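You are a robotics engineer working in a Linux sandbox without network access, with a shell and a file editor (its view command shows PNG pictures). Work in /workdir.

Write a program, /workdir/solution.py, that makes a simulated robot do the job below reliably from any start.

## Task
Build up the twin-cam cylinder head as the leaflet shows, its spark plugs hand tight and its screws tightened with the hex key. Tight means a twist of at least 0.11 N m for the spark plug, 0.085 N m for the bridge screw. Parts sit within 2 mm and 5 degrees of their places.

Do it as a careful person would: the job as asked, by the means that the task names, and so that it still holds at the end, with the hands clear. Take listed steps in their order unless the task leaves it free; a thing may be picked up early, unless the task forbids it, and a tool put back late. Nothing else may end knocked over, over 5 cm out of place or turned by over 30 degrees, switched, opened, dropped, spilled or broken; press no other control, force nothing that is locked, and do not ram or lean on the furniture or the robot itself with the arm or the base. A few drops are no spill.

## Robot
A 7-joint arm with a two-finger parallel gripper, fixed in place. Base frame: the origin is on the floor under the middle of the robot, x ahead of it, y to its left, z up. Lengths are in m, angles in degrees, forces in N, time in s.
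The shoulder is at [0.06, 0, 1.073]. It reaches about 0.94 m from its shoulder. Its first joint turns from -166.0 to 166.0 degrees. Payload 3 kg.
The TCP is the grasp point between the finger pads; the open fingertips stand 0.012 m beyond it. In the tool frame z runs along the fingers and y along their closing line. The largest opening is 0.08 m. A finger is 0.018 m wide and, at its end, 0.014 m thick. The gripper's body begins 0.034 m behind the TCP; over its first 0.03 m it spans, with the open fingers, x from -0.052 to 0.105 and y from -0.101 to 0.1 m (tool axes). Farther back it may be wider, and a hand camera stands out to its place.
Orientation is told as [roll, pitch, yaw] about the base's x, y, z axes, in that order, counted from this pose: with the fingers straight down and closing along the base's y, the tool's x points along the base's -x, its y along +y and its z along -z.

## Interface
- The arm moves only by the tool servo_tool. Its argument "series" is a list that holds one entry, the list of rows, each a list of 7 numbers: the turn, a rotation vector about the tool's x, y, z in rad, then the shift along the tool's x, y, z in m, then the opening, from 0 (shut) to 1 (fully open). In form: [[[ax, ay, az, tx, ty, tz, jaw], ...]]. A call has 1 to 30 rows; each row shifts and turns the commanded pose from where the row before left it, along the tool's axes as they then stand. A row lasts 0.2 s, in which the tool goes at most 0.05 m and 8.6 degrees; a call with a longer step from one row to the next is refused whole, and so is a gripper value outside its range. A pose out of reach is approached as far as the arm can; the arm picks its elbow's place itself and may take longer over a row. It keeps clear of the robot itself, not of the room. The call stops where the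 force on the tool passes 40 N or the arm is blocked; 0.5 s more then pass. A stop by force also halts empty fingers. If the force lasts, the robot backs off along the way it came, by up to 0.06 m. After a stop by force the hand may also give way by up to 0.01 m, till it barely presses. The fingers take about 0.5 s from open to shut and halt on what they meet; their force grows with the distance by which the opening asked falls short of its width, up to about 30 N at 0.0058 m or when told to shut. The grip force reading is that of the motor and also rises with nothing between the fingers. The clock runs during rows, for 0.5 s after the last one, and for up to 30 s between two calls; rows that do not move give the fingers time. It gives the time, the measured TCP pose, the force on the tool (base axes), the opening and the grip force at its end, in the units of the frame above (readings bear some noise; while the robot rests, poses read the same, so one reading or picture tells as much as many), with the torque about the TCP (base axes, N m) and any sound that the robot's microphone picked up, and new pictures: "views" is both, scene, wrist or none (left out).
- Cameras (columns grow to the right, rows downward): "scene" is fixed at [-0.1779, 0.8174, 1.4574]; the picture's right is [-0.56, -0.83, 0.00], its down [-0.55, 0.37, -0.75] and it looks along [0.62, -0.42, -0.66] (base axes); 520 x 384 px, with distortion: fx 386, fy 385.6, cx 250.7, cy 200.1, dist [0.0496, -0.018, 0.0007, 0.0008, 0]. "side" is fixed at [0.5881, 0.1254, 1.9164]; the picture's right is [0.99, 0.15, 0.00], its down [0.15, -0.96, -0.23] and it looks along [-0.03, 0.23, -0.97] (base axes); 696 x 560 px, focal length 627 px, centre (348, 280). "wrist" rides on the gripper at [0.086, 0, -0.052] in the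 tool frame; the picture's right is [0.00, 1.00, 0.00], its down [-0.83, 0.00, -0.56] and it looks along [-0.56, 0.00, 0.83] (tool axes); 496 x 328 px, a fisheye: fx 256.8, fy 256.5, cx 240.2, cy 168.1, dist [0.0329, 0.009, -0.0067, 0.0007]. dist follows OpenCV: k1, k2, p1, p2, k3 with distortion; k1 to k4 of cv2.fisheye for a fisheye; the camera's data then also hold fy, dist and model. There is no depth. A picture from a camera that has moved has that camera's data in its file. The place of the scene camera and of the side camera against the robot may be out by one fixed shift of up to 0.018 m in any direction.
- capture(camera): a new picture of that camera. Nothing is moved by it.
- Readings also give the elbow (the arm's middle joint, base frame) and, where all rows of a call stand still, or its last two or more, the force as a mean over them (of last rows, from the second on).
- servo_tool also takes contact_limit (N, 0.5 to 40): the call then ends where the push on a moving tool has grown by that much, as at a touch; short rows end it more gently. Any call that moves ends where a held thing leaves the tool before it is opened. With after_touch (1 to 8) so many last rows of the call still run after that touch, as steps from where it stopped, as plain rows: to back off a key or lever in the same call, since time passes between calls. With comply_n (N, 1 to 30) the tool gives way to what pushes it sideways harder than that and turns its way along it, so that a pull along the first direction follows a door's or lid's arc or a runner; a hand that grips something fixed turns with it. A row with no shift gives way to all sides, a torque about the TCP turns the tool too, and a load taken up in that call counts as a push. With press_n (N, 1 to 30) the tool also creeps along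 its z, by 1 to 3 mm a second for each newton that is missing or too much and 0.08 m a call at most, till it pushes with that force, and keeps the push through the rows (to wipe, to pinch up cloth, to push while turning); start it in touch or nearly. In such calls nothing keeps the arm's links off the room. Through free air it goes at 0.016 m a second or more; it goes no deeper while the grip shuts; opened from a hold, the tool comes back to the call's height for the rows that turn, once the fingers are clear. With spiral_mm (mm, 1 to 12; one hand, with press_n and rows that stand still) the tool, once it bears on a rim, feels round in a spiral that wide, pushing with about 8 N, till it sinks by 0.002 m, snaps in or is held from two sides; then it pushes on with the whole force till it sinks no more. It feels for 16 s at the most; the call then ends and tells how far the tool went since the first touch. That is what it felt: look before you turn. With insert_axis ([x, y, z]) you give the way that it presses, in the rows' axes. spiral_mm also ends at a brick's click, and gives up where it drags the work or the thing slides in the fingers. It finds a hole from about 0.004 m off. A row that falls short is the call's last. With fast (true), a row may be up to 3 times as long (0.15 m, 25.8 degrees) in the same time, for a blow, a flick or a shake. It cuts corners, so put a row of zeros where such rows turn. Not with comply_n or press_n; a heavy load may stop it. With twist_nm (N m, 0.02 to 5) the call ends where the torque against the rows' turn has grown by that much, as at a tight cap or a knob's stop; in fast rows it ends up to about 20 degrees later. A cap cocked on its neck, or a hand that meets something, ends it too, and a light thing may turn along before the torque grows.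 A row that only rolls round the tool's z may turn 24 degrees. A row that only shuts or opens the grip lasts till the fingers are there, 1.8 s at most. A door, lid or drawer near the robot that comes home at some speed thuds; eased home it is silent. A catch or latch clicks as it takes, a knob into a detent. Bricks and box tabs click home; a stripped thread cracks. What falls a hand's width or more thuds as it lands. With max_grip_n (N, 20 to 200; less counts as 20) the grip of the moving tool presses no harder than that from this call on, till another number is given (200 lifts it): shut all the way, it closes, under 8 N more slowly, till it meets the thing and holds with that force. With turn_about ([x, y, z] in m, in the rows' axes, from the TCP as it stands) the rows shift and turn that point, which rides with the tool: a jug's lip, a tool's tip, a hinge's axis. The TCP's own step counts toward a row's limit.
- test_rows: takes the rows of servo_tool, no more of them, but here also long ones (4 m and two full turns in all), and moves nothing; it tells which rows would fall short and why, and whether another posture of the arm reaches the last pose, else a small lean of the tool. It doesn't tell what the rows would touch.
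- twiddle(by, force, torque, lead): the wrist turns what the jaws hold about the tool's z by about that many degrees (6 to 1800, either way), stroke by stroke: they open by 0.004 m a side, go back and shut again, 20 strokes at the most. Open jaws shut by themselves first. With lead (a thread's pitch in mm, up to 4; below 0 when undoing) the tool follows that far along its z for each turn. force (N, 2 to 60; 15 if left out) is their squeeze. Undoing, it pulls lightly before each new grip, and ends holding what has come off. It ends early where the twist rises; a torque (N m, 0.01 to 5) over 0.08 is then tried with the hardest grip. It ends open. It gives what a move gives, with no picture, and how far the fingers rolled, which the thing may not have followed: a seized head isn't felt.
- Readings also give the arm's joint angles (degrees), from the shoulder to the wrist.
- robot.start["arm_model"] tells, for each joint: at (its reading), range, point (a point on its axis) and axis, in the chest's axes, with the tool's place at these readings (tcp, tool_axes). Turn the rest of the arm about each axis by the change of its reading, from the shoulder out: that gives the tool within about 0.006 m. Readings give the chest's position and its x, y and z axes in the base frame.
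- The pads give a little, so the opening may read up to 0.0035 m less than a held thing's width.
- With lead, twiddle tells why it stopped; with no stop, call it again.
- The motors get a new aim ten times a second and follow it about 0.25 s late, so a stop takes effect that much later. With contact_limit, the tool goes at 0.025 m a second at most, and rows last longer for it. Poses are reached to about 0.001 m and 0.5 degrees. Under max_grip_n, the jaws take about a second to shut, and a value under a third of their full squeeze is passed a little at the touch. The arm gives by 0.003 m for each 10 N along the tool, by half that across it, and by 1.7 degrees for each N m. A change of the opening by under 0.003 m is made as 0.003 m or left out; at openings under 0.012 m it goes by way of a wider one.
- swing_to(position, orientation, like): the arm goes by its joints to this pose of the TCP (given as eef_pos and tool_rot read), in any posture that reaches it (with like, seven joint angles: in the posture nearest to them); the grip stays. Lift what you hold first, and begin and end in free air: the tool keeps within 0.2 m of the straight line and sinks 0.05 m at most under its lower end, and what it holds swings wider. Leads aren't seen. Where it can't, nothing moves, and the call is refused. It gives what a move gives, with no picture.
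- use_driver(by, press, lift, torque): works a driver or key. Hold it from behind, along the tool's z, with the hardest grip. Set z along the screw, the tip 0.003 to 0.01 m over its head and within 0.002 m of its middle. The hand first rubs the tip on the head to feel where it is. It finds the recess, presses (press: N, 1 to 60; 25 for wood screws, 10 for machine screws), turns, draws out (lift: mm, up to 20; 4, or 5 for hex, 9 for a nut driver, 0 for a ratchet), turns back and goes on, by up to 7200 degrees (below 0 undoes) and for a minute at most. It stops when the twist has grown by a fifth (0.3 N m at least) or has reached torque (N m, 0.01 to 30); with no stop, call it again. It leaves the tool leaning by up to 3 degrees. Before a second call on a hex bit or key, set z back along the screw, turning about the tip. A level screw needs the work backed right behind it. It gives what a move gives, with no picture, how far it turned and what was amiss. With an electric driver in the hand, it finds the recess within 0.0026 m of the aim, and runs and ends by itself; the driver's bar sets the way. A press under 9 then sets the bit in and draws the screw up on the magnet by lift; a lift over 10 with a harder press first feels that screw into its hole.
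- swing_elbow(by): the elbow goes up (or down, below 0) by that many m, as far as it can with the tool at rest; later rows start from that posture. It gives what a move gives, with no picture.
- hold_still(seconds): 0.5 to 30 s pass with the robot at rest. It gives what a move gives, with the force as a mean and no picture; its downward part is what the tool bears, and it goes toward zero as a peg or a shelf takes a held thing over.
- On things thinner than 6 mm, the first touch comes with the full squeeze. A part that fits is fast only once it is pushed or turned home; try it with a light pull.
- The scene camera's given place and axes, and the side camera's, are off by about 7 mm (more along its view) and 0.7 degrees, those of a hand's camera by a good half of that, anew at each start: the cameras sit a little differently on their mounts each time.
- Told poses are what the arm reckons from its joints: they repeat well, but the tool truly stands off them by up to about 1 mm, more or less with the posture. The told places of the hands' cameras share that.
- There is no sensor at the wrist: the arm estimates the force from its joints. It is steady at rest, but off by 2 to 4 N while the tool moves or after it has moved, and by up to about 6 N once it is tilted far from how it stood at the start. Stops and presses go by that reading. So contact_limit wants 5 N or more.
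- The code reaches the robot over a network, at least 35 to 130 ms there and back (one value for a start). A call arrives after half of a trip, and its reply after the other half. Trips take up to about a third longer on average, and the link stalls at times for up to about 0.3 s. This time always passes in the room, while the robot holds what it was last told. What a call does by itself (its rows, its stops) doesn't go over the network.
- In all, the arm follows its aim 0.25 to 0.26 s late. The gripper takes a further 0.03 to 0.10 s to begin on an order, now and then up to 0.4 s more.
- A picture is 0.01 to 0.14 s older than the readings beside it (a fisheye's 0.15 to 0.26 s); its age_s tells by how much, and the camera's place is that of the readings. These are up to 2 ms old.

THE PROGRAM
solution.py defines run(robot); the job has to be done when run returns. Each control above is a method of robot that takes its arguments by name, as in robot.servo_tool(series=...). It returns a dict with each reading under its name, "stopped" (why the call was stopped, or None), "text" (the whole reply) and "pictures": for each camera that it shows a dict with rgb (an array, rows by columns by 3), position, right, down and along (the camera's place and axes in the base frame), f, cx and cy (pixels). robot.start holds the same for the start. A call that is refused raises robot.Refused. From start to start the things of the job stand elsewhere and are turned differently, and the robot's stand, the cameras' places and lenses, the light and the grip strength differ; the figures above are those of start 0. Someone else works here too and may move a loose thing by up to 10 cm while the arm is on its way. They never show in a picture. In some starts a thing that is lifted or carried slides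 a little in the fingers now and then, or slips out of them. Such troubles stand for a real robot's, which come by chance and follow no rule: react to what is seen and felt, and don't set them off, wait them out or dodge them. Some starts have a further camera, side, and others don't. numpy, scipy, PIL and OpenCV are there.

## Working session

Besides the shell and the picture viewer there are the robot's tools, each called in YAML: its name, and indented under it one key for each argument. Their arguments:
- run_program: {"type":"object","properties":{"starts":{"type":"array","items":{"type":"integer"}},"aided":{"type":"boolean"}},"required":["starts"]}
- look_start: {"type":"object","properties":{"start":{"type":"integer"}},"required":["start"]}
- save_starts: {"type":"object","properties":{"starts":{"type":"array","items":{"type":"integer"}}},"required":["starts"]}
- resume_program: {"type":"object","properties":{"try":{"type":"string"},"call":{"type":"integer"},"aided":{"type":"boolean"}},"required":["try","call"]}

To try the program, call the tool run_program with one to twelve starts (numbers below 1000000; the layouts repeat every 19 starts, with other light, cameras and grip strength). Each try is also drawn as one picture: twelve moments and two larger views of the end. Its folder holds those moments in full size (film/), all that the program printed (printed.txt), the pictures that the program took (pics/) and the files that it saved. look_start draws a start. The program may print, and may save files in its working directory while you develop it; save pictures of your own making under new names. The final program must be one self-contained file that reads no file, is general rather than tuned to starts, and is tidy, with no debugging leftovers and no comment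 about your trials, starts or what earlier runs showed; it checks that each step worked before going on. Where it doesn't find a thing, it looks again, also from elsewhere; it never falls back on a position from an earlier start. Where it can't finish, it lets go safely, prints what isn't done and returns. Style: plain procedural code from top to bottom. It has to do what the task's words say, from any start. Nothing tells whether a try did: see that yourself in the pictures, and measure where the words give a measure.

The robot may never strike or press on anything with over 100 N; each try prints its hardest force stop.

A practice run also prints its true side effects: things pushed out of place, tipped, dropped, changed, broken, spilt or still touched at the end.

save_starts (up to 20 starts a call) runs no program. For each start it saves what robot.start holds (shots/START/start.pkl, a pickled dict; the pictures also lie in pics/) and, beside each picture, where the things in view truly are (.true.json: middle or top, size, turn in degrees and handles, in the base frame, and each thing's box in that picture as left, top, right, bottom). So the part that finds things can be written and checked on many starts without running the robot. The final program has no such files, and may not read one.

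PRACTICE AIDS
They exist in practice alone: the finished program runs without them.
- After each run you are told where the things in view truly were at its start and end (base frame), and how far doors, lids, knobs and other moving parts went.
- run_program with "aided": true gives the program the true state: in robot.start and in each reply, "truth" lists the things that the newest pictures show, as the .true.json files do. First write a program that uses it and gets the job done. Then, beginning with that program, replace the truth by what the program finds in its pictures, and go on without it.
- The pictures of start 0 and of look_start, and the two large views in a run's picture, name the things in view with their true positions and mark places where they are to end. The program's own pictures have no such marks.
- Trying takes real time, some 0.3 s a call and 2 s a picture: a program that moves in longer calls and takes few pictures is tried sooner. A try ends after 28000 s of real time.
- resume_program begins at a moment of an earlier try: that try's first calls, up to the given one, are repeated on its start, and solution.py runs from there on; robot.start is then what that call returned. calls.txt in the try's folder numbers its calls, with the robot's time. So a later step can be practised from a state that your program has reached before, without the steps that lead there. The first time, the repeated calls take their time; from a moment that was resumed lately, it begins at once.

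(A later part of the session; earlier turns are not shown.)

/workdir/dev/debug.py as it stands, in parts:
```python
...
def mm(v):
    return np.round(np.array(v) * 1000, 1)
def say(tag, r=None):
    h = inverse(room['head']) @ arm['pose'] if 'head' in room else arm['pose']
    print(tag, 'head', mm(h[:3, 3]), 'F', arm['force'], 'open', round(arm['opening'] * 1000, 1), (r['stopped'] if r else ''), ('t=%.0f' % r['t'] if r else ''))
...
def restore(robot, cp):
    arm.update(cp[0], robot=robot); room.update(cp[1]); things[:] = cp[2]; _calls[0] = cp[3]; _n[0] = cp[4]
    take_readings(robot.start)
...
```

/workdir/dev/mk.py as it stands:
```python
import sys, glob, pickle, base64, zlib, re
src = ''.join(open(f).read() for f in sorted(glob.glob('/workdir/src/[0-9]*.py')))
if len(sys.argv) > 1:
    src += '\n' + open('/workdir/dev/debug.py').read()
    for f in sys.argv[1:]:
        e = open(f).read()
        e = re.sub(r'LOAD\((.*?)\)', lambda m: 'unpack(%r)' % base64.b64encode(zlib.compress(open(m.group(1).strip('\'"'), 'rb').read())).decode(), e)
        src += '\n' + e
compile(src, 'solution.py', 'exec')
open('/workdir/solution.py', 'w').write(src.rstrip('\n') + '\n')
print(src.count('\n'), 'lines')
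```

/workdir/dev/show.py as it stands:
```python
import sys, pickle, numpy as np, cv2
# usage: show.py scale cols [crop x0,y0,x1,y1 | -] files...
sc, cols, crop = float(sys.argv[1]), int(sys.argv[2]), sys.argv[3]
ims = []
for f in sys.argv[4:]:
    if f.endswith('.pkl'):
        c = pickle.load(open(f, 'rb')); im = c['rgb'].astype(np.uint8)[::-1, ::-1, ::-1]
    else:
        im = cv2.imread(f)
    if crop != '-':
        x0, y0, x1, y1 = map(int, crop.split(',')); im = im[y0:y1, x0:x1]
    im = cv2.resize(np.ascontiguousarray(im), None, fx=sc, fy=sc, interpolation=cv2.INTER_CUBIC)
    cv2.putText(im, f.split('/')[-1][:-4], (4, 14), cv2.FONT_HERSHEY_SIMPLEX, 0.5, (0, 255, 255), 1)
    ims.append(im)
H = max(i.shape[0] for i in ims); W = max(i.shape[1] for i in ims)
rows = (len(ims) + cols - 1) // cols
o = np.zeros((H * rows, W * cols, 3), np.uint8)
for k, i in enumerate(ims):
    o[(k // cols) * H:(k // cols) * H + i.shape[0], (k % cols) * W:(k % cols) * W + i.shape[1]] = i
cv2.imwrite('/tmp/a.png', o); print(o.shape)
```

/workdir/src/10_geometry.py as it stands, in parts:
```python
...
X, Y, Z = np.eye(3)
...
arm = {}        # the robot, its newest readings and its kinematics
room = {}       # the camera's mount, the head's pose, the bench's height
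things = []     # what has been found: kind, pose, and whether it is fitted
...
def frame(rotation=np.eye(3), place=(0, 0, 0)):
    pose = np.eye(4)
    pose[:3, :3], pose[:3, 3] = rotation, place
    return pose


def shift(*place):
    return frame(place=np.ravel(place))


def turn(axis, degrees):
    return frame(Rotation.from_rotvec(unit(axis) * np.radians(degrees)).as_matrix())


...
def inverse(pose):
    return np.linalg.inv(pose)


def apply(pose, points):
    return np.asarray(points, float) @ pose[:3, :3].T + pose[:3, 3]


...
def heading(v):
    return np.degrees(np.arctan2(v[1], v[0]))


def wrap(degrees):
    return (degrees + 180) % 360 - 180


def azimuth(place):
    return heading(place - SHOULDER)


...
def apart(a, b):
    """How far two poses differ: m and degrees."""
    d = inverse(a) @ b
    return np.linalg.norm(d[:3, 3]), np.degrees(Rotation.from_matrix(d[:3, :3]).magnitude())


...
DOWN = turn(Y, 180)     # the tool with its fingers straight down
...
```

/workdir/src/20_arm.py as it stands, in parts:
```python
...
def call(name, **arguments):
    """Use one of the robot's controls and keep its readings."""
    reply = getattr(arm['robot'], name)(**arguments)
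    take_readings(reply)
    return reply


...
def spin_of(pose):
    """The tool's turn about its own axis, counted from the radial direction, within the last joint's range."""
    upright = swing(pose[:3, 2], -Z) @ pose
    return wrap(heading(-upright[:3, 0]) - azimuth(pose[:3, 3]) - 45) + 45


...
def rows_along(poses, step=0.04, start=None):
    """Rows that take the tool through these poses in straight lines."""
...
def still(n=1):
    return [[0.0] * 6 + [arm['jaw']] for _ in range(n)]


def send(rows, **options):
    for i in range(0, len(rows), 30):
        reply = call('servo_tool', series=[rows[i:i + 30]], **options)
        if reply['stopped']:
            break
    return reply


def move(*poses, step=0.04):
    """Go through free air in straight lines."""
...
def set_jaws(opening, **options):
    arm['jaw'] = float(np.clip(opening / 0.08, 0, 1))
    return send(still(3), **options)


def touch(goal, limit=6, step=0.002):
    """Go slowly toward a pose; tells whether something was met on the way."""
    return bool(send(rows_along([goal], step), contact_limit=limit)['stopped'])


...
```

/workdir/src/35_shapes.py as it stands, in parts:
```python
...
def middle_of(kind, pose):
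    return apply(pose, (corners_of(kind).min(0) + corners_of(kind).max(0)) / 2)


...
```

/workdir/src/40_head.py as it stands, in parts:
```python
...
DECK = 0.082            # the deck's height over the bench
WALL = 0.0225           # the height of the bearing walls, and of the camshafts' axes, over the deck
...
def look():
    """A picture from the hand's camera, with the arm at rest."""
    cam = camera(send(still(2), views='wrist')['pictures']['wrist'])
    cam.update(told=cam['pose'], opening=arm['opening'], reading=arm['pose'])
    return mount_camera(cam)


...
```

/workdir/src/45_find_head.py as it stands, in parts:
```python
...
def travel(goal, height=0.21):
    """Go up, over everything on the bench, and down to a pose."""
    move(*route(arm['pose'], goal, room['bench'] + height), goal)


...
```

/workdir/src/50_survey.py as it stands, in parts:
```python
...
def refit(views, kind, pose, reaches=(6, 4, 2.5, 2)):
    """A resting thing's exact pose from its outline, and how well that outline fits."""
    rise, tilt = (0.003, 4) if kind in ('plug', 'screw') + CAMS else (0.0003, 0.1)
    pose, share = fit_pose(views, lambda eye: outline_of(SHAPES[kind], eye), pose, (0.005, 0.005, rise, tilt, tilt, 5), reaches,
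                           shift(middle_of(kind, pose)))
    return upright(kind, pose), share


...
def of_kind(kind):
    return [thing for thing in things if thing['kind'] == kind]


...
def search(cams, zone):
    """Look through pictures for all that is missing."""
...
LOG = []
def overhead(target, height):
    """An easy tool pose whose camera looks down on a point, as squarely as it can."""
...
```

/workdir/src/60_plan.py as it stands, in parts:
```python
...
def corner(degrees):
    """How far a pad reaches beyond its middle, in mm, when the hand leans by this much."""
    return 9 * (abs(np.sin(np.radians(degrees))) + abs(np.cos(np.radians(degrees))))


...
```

resume_program:
  try: "021_start0"
  call: 52

```text
start 0: the program crashed; ended at 225 s after 72 calls; force stops 0; side effects: none; picture: runs/022_start0/film.png
truly, at the start (base frame, m): large tappet middle [0.404, 0.539, 0.752], turned -155.0 degrees; large tappet middle [0.351, 0.584, 0.752], turned -72.0 degrees; large tappet middle [0.489, 0.376, 0.752], turned 19.0 degrees; large tappet middle [0.26, 0.649, 0.752], turned 178.0 degrees; small tappet middle [0.361, 0.445, 0.752], turned -87.0 degrees; small tappet middle [0.471, 0.293, 0.752], turned -98.0 degrees; small tappet middle [0.419, 0.474, 0.752], turned 132.0 degrees; small tappet middle [0.214, 0.744, 0.752], turned -170.0 degrees; inlet camshaft middle [0.407, 0.655, 0.776], turned -40.0 degrees; exhaust camshaft middle [0.462, 0.713, 0.776], turned -40.0 degrees; bearing bridge middle [0.791, 0.272, 0.749], turned 74.0 degrees; bearing bridge middle [0.925, 0.088, 0.749], turned -130.0 degrees; spark plug middle [0.543, 0.181, 0.75], turned 136.0 degrees; spark plug middle [0.739, 0.202, 0.75], turned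 -145.0 degrees; bridge screw middle [0.803, 0.447, 0.744], turned 114.0 degrees; bridge screw middle [0.672, 0.107, 0.744], turned 27.0 degrees
truly, at the end (base frame, m): large tappet middle [0.404, 0.539, 0.752], turned -155.0 degrees; large tappet middle [0.351, 0.584, 0.752], turned -72.0 degrees; large tappet middle [0.489, 0.376, 0.752], turned 19.0 degrees; large tappet middle [0.26, 0.649, 0.752], turned 178.0 degrees; small tappet middle [0.361, 0.445, 0.752], turned -87.0 degrees; small tappet middle [0.471, 0.293, 0.752], turned -98.0 degrees; small tappet middle [0.419, 0.474, 0.752], turned 132.0 degrees; small tappet middle [0.214, 0.744, 0.752], turned -170.0 degrees; inlet camshaft middle [0.407, 0.655, 0.776], turned -40.0 degrees; exhaust camshaft middle [0.462, 0.713, 0.776], turned -40.0 degrees; bearing bridge middle [0.794, 0.27, 0.749], turned 74.0 degrees; bearing bridge middle [0.925, 0.088, 0.749], turned -130.0 degrees; spark plug middle [0.543, 0.181, 0.75], turned 136.0 degrees; spark plug middle [0.804, 0.153, 0.75], turned -145.0 degrees; bridge screw middle [0.803, 0.447, 0.744], turned 114.0 degrees; bridge screw middle [0.672, 0.107, 0.744], turned 27.0 degrees
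yaw 180 tilt 0 y 0.0 edge in tool [-15.9 -35.9] False [ 2. -2.  1.]
yaw 180 tilt 0 y 0.0 edge in tool [-51.1 -45.8] True [2. 0. 1.]
yaw 180 tilt 0 y 0.0 edge in tool [-51.4 -55.7] True [2. 0. 0.]
yaw 180 tilt 0 y 0.0 edge in tool [-51.1 -69.9] True [2. 0. 0.]
yaw 180 tilt 0 y -0.135 edge in tool [-17.9 -46.3] True [ 2. -0.  0.]
yaw 180 tilt 0 y -0.135 edge in tool [-19.9 -70.3] True [0. 0. 1.]
yaw 180 tilt -35 y 0.0 edge in tool [-51.4 -50.1] True [ 2. -1.  0.]
yaw 180 tilt -35 y 0.0 edge in tool [-47.6 -85.8] True [ 0. -1.  0.]
yaw 180 tilt -35 y 0.0 edge in tool [ -39.8 -108.4] True [-1.  1.  2.]
yaw 180 tilt -35 y 0.0 edge in tool [ -69.2 -137.7] True [ 1. -0.  2.]
yaw 0 tilt 0 y -0.062 edge in tool [ 74.6 -31. ] False [1. 0. 2.]
yaw 0 tilt 0 y -0.062 edge in tool [ 75.7 -38.7] False [1. 1. 1.]
yaw 0 tilt 0 y -0.062 edge in tool [ 74.6 -43.7] False [2. 0. 2.]
yaw 0 tilt 0 y -0.062 edge in tool [ 96.  -51.2] True [ 1. -0.  3.]
yaw 0 tilt 0 y -0.062 edge in tool [102.8 -60.9] True [2. 1. 1.]
yaw 0 tilt 0 y -0.062 edge in tool [108.3 -71.6] True [ 1. -0.  1.]
yaw 0 tilt 0 y -0.062 edge in tool [ 30.4 -66.2] False [ 0. -0.  1.]
yaw 0 tilt 0 y -0.062 edge in tool [ 49.6 -64.4] False [-0. -1.  2.]
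yaw 0 tilt 0 y -0.062 edge in tool [ 69.6 -53.8] True [1. 1. 2.]
yaw 0 tilt 0 y -0.062 edge in tool [ 91.7 -48.7] True [1. 0. 2.]
swing 2.3 (np.float64(0.0010955066326939716), np.float64(0.17205936048182074)) [-1. -0.  1. -0. -1.  0.  1.] t: 224.1 | torque: [-0.26, -0.19, -0.19] | opening: 0.0198 | gripper_force: 0.0
Traceback (most recent call last):
  File "solution.py", line 1118, in run
    r = call('swing_to', position=g[:3, 3].tolist(), orientation=Rotation.from_matrix((g @ DOWN)[:3, :3]).as_euler('xyz', degrees=True).tolist(), like=j.tolist())
  File "solution.py", line 1074, in call
    r = _call(name, **k)
  File "solution.py", line 155, in call
    reply = getattr(arm['robot'], name)(**arguments)
Refused: it found no way there; nothing moved
```

```bash
cd /workdir && ls runs/022_start0/film; python3 dev/show.py 0.9 3 - $(ls runs/022_start0/film/* | sed -n '7p;9p;10p')
```

```text
00_0s.png
01_23s.png
02_43s.png
03_60s.png
04_74s.png
05_92s.png
06_107s.png
07_132s.png
08_149s.png
09_182s.png
10_202s.png
11_225s.png
(360, 1728, 3)
```

View /tmp/a.png

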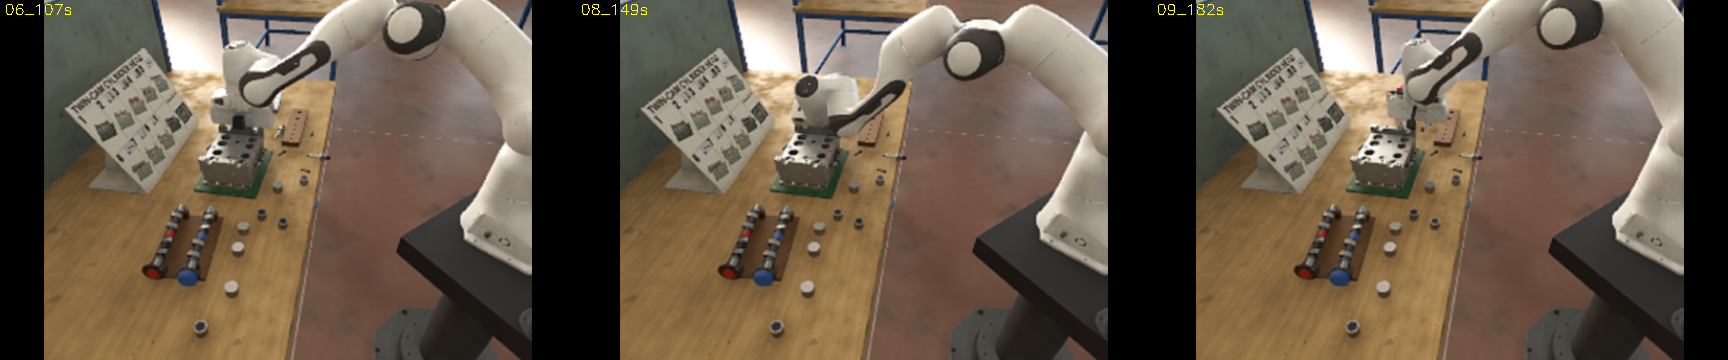

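```bash
cd /workdir && cat > dev/e15.py <<'EOF'
def near(kind, xy):
    return min(of_kind(kind), key=lambda t: np.linalg.norm(apply(inverse(room['head']), middle_of(kind, t['pose']))[:2] - xy))
def rel(p): 
    h = inverse(room['head']) @ p
    return mm(h[:3, 3] + DECK * Z), np.round(Rotation.from_matrix(h[:3, :3]).as_euler('xyz', degrees=True), 1)
def run(robot):
    restore(robot, LOAD('runs/021_start0/cp_seen.pkl'))
    H = room['head']; set_jaws(0.02)
    def probe(yaw, tilt, start, way, y=0.0, far=0.045):
        R = H @ turn(Y, tilt) @ turn(Z, yaw) @ DOWN; R[:3, 3] = 0
        edge = apply(H, (0.0975, y, WALL))
        p = shift(edge) @ R @ shift(-start[0] / 1000, 0, -start[1] / 1000)
        if apart(arm['pose'], p)[1] > 50:
            travel(shift(H[:3, 0] * 0.03) @ p)
        move(p)
        hit = touch(p @ shift(way[0] * far, 0, way[1] * far), 5)
        e = apply(inverse(arm['pose']), edge)
        print('y', y, 'edge in tool', mm(e)[[0, 2]], hit)
        move(shift(H[:3, 0] * 0.004) @ p)
    for y in (-0.087, -0.095, -0.103, -0.115):
        probe(180, 0, (-58, -68), (-1, 0), y=y)
    probe(180, 0, (-58, -30), (-1, 0), y=-0.062, far=0.002)
    for x in (-46, -30):
        probe(180, 0, (x, -28), (0, 1), y=-0.062, far=0.025)
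    # cam by its lobes
    cam = of_kind('inlet cam')[0]; print('cam', *rel(cam['pose']))
    c = shift(cam['pose'][:3, 3]) @ turn(Z, heading(cam['pose'][:3, 0]))
    g = c @ shift(0, 0, 0.0088 + 0.012) @ turn(Z, 90) @ DOWN
    set_jaws(0.069); travel(shift(0, 0, 0.05) @ g); look('lobe0'); move(shift(0, 0, 0.008) @ g); print(touch(shift(0, 0, -0.004) @ g, 5), mm((arm['pose'] - g)[:3, 3]))
    say('lobes', set_jaws(0)); look('lobe1')
    send(rows_along([shift(0, 0, 0.04) @ g], 0.01)); say('up', call('hold_still', seconds=1)); look('lobe2')
    for a in (-45, 45, 0):
        send(rows_along([shift(0, 0, 0.04) @ c @ turn(X, a) @ inverse(c) @ g])); say('rolled', call('hold_still', seconds=1)); look('lobe3')
    move(shift(0, 0, 0.008) @ g); print(touch(shift(0, 0, -0.004) @ g, 8), mm((arm['pose'] - g)[:3, 3])); set_jaws(0.069); move(shift(0, 0, 0.06) @ g); look('lobe4')
    # cam off its middle
    for at in (-0.042, 0.042):
        g = c @ shift(at, 0, 0.003) @ turn(Z, 180) @ DOWN
        set_jaws(0.03); move(shift(0, 0, 0.06) @ g); move(shift(0, 0, 0.008) @ g); touch(g); say('off', set_jaws(0)); look('off0')
        send(rows_along([shift(0, 0, 0.025) @ g], 0.005)); r = call('hold_still', seconds=2); say('up', r); print(r['torque']); look('off1')
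        touch(shift(0, 0, -0.002) @ g, 8); set_jaws(0.03); move(shift(0, 0, 0.06) @ g)
    # drag the bridge by pressing on it
    b = near('bridge', (0.215, -0.01)); print('bridge', *rel(b['pose']))
    g = b['pose'] @ shift(0, 0, 0.018 + 0.012) @ DOWN
    g = g if abs(spin_of(g)) < 90 else g @ turn(Z, 180)
    set_jaws(0.06); travel(shift(0, 0, 0.05) @ g); look('drag0'); move(shift(0, 0, 0.008) @ g); print(touch(shift(0, 0, -0.004) @ g, 5), mm((arm['pose'] - g)[:3, 3]))
    for way, press in (((0.02, 0), 6), ((-0.02, 0), 10), ((0, 0.02), 10)):
        p0 = arm['pose']; v = apply(frame(b['pose'][:3, :3]), (*way, 0))
        r = send(rows_along([shift(v) @ p0], 0.004), press_n=press); say('drag', r); print(mm((arm['pose'] - p0)[:3, 3]), mm(v))
        cm = look('drag1'); pose, sh = refit([cm], 'bridge', shift(v) @ b['pose'], (14, 8, 4, 2)); print('  moved', mm((pose - b['pose'])[:3, 3]), round(sh, 2), *rel(pose)); b['pose'] = pose
    move(shift(0, 0, 0.06) @ arm['pose'])
    # skew grips on a screw
    s = near('screw', (0.035, -0.215)); print('screw', *rel(s['pose']))
    for skew, slant in ((40, 0), (-65, 30), (90, 0), (90, 45)):
        m = middle_of('screw', s['pose']); yaw = heading(s['pose'][:3, 2]) + skew
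        g = shift(*m[:2], room['bench'] + 0.0008 + corner(slant) / 1000) @ turn(Z, yaw) @ turn(Y, slant) @ DOWN @ shift(0, 0, -0.003)
        g = min((g, g @ turn(Z, 180)), key=lambda p: p[2, 0] < -0.1 or (abs(p[2, 0]) < 0.1 and abs(spin_of(p)) > 90))
        set_jaws(0.042); travel(shift(0, 0, 0.05) @ g); move(shift(0, 0, 0.008) @ g); print(touch(g, 5), mm((arm['pose'] - g)[:3, 3])); look('skew0')
        say('skew %d' % skew, set_jaws(0)); move(shift(0, 0, 0.03) @ g); say('up'); look('skew1')
        touch(shift(0, 0, 0.001) @ g, 5); set_jaws(0.042); move(shift(0, 0, 0.05) @ g)
        things.remove(s); travel(overhead(m, 0.17), 0.1); search([look('skew2')], dict(pose=shift(*m[:2], room['bench']), half=(0.06, 0.06))); s = things[-1]; print(s['kind'], *rel(s['pose']), LOG[-1])
EOF
python3 dev/mk.py dev/e15.py
```

```text
1148 lines
```

resume_program:
  try: "021_start0"
  call: 52

```text
start 0: the program crashed; ended at 249 s after 95 calls; force stops 0; side effects: none; picture: runs/023_start0/film.png
truly, at the start (base frame, m): large tappet middle [0.404, 0.539, 0.752], turned -155.0 degrees; large tappet middle [0.351, 0.584, 0.752], turned -72.0 degrees; large tappet middle [0.489, 0.376, 0.752], turned 19.0 degrees; large tappet middle [0.26, 0.649, 0.752], turned 178.0 degrees; small tappet middle [0.361, 0.445, 0.752], turned -87.0 degrees; small tappet middle [0.471, 0.293, 0.752], turned -98.0 degrees; small tappet middle [0.419, 0.474, 0.752], turned 132.0 degrees; small tappet middle [0.214, 0.744, 0.752], turned -170.0 degrees; inlet camshaft middle [0.407, 0.655, 0.776], turned -40.0 degrees; exhaust camshaft middle [0.462, 0.713, 0.776], turned -40.0 degrees; bearing bridge middle [0.791, 0.272, 0.749], turned 74.0 degrees; bearing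 bridge middle [0.925, 0.088, 0.749], turned -130.0 degrees; spark plug middle [0.543, 0.181, 0.75], turned 136.0 degrees; spark plug middle [0.739, 0.202, 0.75], turned -145.0 degrees; bridge screw middle [0.803, 0.447, 0.744], turned 114.0 degrees; bridge screw middle [0.672, 0.107, 0.744], turned 27.0 degrees
truly, at the end (base frame, m): large tappet middle [0.404, 0.539, 0.752], turned -155.0 degrees; large tappet middle [0.351, 0.584, 0.752], turned -72.0 degrees; large tappet middle [0.489, 0.376, 0.752], turned 19.0 degrees; large tappet middle [0.26, 0.649, 0.752], turned 178.0 degrees; small tappet middle [0.361, 0.445, 0.752], turned -87.0 degrees; small tappet middle [0.471, 0.293, 0.752], turned -98.0 degrees; small tappet middle [0.419, 0.474, 0.752], turned 132.0 degrees; small tappet middle [0.214, 0.744, 0.752], turned -170.0 degrees; inlet camshaft middle [0.408, 0.655, 0.776], turned -39.0 degrees; exhaust camshaft middle [0.463, 0.714, 0.776], turned -39.0 degrees; bearing bridge middle [0.824, 0.318, 0.749], turned 71.0 degrees; bearing bridge middle [0.925, 0.088, 0.749], turned -130.0 degrees; spark plug middle [0.543, 0.181, 0.75], turned 136.0 degrees; spark plug middle [0.739, 0.202, 0.75], turned -145.0 degrees; bridge screw middle [0.803, 0.447, 0.744], turned 114.0 degrees; bridge screw middle [0.672, 0.107, 0.744], turned 27.0 degrees
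-0.087 edge in tool [-51.3 -67. ] True
y -0.095 edge in tool [-20.  -67.6] True
y -0.103 edge in tool [-20.4 -68.1] True
y -0.115 edge in tool [-20.1 -67.6] True
y -0.062 edge in tool [-56.  -29.5] False
y -0.062 edge in tool [-46.3 -44.8] True
y -0.062 edge in tool [-29.9 -44.8] True
cam [-312.1   -7.6   36.3] [ 1.1 -0.3  5.6]
True [-0.  -0.  -0.4]
lobes head [-311.9   -7.6  -25.1] F [-0.1  0.6  1. ] open 60.7 None t=148
up head [-311.9   -7.7   14.5] F [ 1.9  0.7 -4.9] open 60.7 None t=152
rolled head [-312.4   -2.8   12.4] F [ 0.  -0.2 -5.2] open 60.7 None t=156
rolled head [-310.4  -22.2    8.9] F [-0.9  0.8 -4.2] open 60.7 None t=161
rolled head [-312.    -7.3   15.1] F [ 0.8  0.3 -5.2] open 60.7 None t=166
True [ 0.4 -0.4  0.4]
off head [-352.9  -11.6  -42.5] F [-0.5  0.3  1.8] open 17.4 None t=181
up head [-353.8  -12.2  -18.2] F [ 0.2  0.  -5.9] open 17.4 None t=186
[0.13, -0.07, -0.12]
off head [-269.8   -3.3  -42.9] F [-0.2  0.4  0.2] open 17.4 None t=200
up head [-271.5   -3.3  -17.6] F [ 0.6  2.4 -3.4] open 17.4 None t=205
[-0.02, -0.21, -0.23]
bridge [216.5  -8.9   0.3] [  0.   -0.  119.3]
False [ 0.4 -0.  -3.8]
drag head [207.    8.8 -62. ] F [0.3 0.  1. ] open 60.3 None t=223
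[ 5.4 19.3 -6.5] [ 5.4 19.2  0. ]
  moved [ 4.3 18.9 -0.1] 0.13 [206.2   7.5   0.2] [  0.    0.  117.2]
drag head [214.4  -5.8 -69.4] F [1.4 7.5 8.6] open 60.5 None t=226
[ -5.2 -15.4  -7.6] [ -6.1 -19.    0. ]
  moved [ -4.5 -12.8  -0.1] 0.14 [212.1  -4.7   0.1] [  0.    0.  120.8]
drag head [203.2 -17.4 -69.4] F [ 9.3 -0.1 10. ] open 59.0 None t=229
[-16.2  -0.3   0. ] [-19.4   4.9   0. ]
  moved [-19.3   8.5   0. ] 0.12 [192.5 -12.4   0.1] [  0.    0.  123.4]
screw [  39.3 -201.3    2.8] [   0.    83.9 -108.5]
False [ 0.  -0.2  0. ]
skew 40 head [  34.3 -216.   -69. ] F [ 1.1 -0.8  0.4] open 8.4 None t=241
up head [  34.5 -216.3  -39. ] F [0.4 0.2 1.7] open 8.4  
Traceback (most recent call last):
  File "solution.py", line 1148, in run
    things.remove(s); travel(overhead(m, 0.17), 0.1); search([look('skew2')], dict(pose=shift(*m[:2], room['bench']), half=(0.06, 0.06))); s = things[-1]; print(s['kind'], *rel(s['pose']), LOG[-1])
    ~~~~~~~~~~~~~^^^
ValueError: The truth value of an array with more than one element is ambiguous. Use a.any() or a.all()
```

```bash
cd /workdir && cat > dev/e15.py <<'EOF'
def near(kind, xy):
    return min(of_kind(kind), key=lambda t: np.linalg.norm(apply(inverse(room['head']), middle_of(kind, t['pose']))[:2] - xy))
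def rel(p): 
    h = inverse(room['head']) @ p
    return mm(h[:3, 3] + DECK * Z), np.round(Rotation.from_matrix(h[:3, :3]).as_euler('xyz', degrees=True), 1)
def again(t):
    m = middle_of(t['kind'], t['pose']); things[:] = [o for o in things if o is not t]
    travel(overhead(m, 0.2), 0.14); search([look('again')], dict(pose=shift(*m[:2], room['bench']), half=(0.15, 0.15)))
    print('  again', things[-1]['kind'], *rel(things[-1]['pose']), np.round(LOG[-1][1:], 2)); return things[-1]
def run(robot):
    restore(robot, LOAD('runs/021_start0/cp_seen.pkl'))
    H = room['head']
    b = near('bridge', (0.215, -0.01))
    for way, press, slant, op in (((0.025, 0), 6, 0, 0.06), ((-0.025, 0), 10, 0, 0.06), ((0, -0.025), 6, 0, 0.06), ((0.025, 0), 6, 30, 0.0), ((-0.025, 0), 6, 30, 0.06)):
        for _ in range(2):
            g = b['pose'] @ shift(0, 0, 0.018 + corner(slant) / 1000) @ turn(Z, 0 if (b['pose'] @ X[[0, 1, 2, 1]])[0] > 0 else 180) @ turn(Y, -slant) @ DOWN @ shift(0, 0, -0.003)
            set_jaws(op); travel(shift(0, 0, 0.05) @ g, 0.14); cm = look('drag0')
            pose, sh = refit([cm], 'bridge', b['pose'], (10, 6, 4, 2)); print('hover', round(sh, 2), mm((pose - b['pose'])[:3, 3]))
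            if sh > 0.4: break
            b = again(b)
        move(shift(0, 0, 0.008) @ g); print(touch(shift(0, 0, -0.004) @ g, 5), mm((arm['pose'] - g)[:3, 3]))
        p0 = arm['pose']; v = apply(frame(b['pose'][:3, :3]), (*way, 0))
        r = send(still(3) + rows_along([shift(v) @ p0], 0.004), press_n=press, insert_axis=(-arm['pose'][2, :3]).tolist()); say('drag', r); print(mm((arm['pose'] - p0)[:3, 3]), mm(v))
        move(shift(0, 0, 0.06) @ arm['pose']); old = b['pose']; b = again(b); print('  moved', mm((b['pose'] - old)[:3, 3]))
    s = near('screw', (0.035, -0.215)); print('screw', *rel(s['pose']))
    for skew, slant in ((40, 0), (-65, 30), (90, 0), (90, 45), (55, 45)):
        m = middle_of('screw', s['pose']); yaw = heading(s['pose'][:3, 2]) + skew
        yaw += 180 * (abs(wrap(yaw - azimuth(m))) > 90)
        g = shift(*m[:2], room['bench'] + 0.0008 + corner(slant) / 1000) @ turn(Z, yaw) @ turn(Y, -slant) @ DOWN @ shift(0, 0, -0.003) @ turn(Z, 180 * (slant > 0))
        set_jaws(0.042); travel(shift(0, 0, 0.05) @ g, 0.14); move(shift(0, 0, 0.008) @ g); print(touch(g, 5), mm((arm['pose'] - g)[:3, 3])); look('skew0')
        say('skew %d' % skew, set_jaws(0)); move(shift(0, 0, 0.03) @ g); say('up'); look('skew1')
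        touch(shift(0, 0, 0.001) @ g, 5); set_jaws(0.042); move(shift(0, 0, 0.05) @ g)
        s = again(s)
    s = near('plug', (0.1, -0.25)); print('plug', *rel(s['pose']))
    for skew, slant, at in ((45, 0, 0.045), (90, 0, 0.038), (-50, 30, 0.045)):
        m = apply(s['pose'], at * Z); yaw = heading(s['pose'][:3, 2]) + skew
        yaw += 180 * (abs(wrap(yaw - azimuth(m))) > 90)
        g = shift(*m[:2], room['bench'] + 0.0015 + corner(slant) / 1000) @ turn(Z, yaw) @ turn(Y, -slant) @ DOWN @ shift(0, 0, -0.003)
        op = 0.08 if skew == 90 else 0.055
        set_jaws(op); travel(shift(0, 0, 0.05) @ g, 0.14); move(shift(0, 0, 0.025) @ g); print(touch(g, 5), mm((arm['pose'] - g)[:3, 3])); look('skew0')
        say('skew %d' % skew, set_jaws(0)); move(shift(0, 0, 0.03) @ g); say('up'); look('skew1')
        g = shift(H[:3, 1] * 0.04 * (skew == 45)) @ g; move(shift(0, 0, 0.03) @ g)
        touch(shift(0, 0, 0.001) @ g, 5); set_jaws(op); move(shift(0, 0, 0.05) @ g)
        s = again(s)
EOF
python3 dev/mk.py dev/e15.py
```

```text
1132 lines
```

resume_program:
  try: "021_start0"
  call: 52

```text
start 0: the program crashed; ended at 151 s after 26 calls; force stops 1, the hardest at 40 N; side effects: none; picture: runs/024_start0/film.png
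truly, at the start (base frame, m): large tappet middle [0.404, 0.539, 0.752], turned -155.0 degrees; large tappet middle [0.351, 0.584, 0.752], turned -72.0 degrees; large tappet middle [0.489, 0.376, 0.752], turned 19.0 degrees; large tappet middle [0.26, 0.649, 0.752], turned 178.0 degrees; small tappet middle [0.361, 0.445, 0.752], turned -87.0 degrees; small tappet middle [0.471, 0.293, 0.752], turned -98.0 degrees; small tappet middle [0.419, 0.474, 0.752], turned 132.0 degrees; small tappet middle [0.214, 0.744, 0.752], turned -170.0 degrees; inlet camshaft middle [0.407, 0.655, 0.776], turned -40.0 degrees; exhaust camshaft middle [0.462, 0.713, 0.776], turned -40.0 degrees; bearing bridge middle [0.791, 0.272, 0.749], turned 74.0 degrees; bearing bridge middle [0.925, 0.088, 0.749], turned -130.0 degrees; spark plug middle [0.543, 0.181, 0.75], turned 136.0 degrees; spark plug middle [0.739, 0.202, 0.75], turned -145.0 degrees; bridge screw middle [0.803, 0.447, 0.744], turned 114.0 degrees; bridge screw middle [0.672, 0.107, 0.744], turned 27.0 degrees
truly, at the end (base frame, m): large tappet middle [0.404, 0.539, 0.752], turned -155.0 degrees; large tappet middle [0.351, 0.584, 0.752], turned -72.0 degrees; large tappet middle [0.489, 0.376, 0.752], turned 19.0 degrees; large tappet middle [0.26, 0.649, 0.752], turned 178.0 degrees; small tappet middle [0.361, 0.445, 0.752], turned -87.0 degrees; small tappet middle [0.471, 0.293, 0.752], turned -98.0 degrees; small tappet middle [0.419, 0.474, 0.752], turned 132.0 degrees; small tappet middle [0.214, 0.744, 0.752], turned -170.0 degrees; inlet camshaft middle [0.407, 0.655, 0.776], turned -40.0 degrees; exhaust camshaft middle [0.462, 0.713, 0.776], turned -40.0 degrees; bearing bridge middle [0.786,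 0.304, 0.749], turned 72.0 degrees; bearing bridge middle [0.925, 0.088, 0.749], turned -130.0 degrees; spark plug middle [0.543, 0.181, 0.75], turned 136.0 degrees; spark plug middle [0.739, 0.202, 0.75], turned -145.0 degrees; bridge screw middle [0.803, 0.447, 0.744], turned 114.0 degrees; bridge screw middle [0.634, 0.263, 0.744], turned 28.0 degrees
hover 0.98 [ 0.2 -0.2  0.4]
True [ 0.4 -0.4  0.2]
drag head [205.   13.3 -51.5] F [ 0.3 -0.5  4.3] open 60.1 None t=109
[ 7.2 24.3  0. ] [ 6.8 24.1  0. ]
  again bridge [204.4  12.7   0.4] [  0.    0.  -60.6] [0.75 1.   1.  ]
  moved [ 6.7 23.9  0.1]
hover 0.99 [ 0.3 -0.1  0.3]
True [0.2 0.2 0.3]
drag head [198.9  21.1 -51.6] F [-0.8  0.   7.4] open 60.1 None t=128
[ 1.9  9.5 -0.3] [ 6.8 24.1  0. ]
  again bridge [198.8  20.5   0.4] [  0.   -0.  -60.7] [0.75 0.93 1.  ]
  moved [1.6 9.5 0. ]
hover 0.91 [0.5 0.2 0.3]
True [ 1. -0.  0.]
drag head [191.1  10.1 -51.3] F [39.3 -4.7  1.3] open 60.3 None t=150
[-13.8  -1.9   0.3] [-24.1   6.8  -0. ]
Traceback (most recent call last):
  File "solution.py", line 1112, in run
    move(shift(0, 0, 0.06) @ arm['pose']); old = b['pose']; b = again(b); print('  moved', mm((b['pose'] - old)[:3, 3]))
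    ~~~~^^^^^^^^^^^^^^^^^^^^^^^^^^^^^^^^^
  File "solution.py", line 250, in move
    raise Trouble('the arm did not get there: %s' % reply['stopped'])
<run_path>.Trouble: the arm did not get there: stopped in row 2: the force on the tool passed its limit at 40 N (the readings are from after the stop); the commanded pose is now the measured one
```

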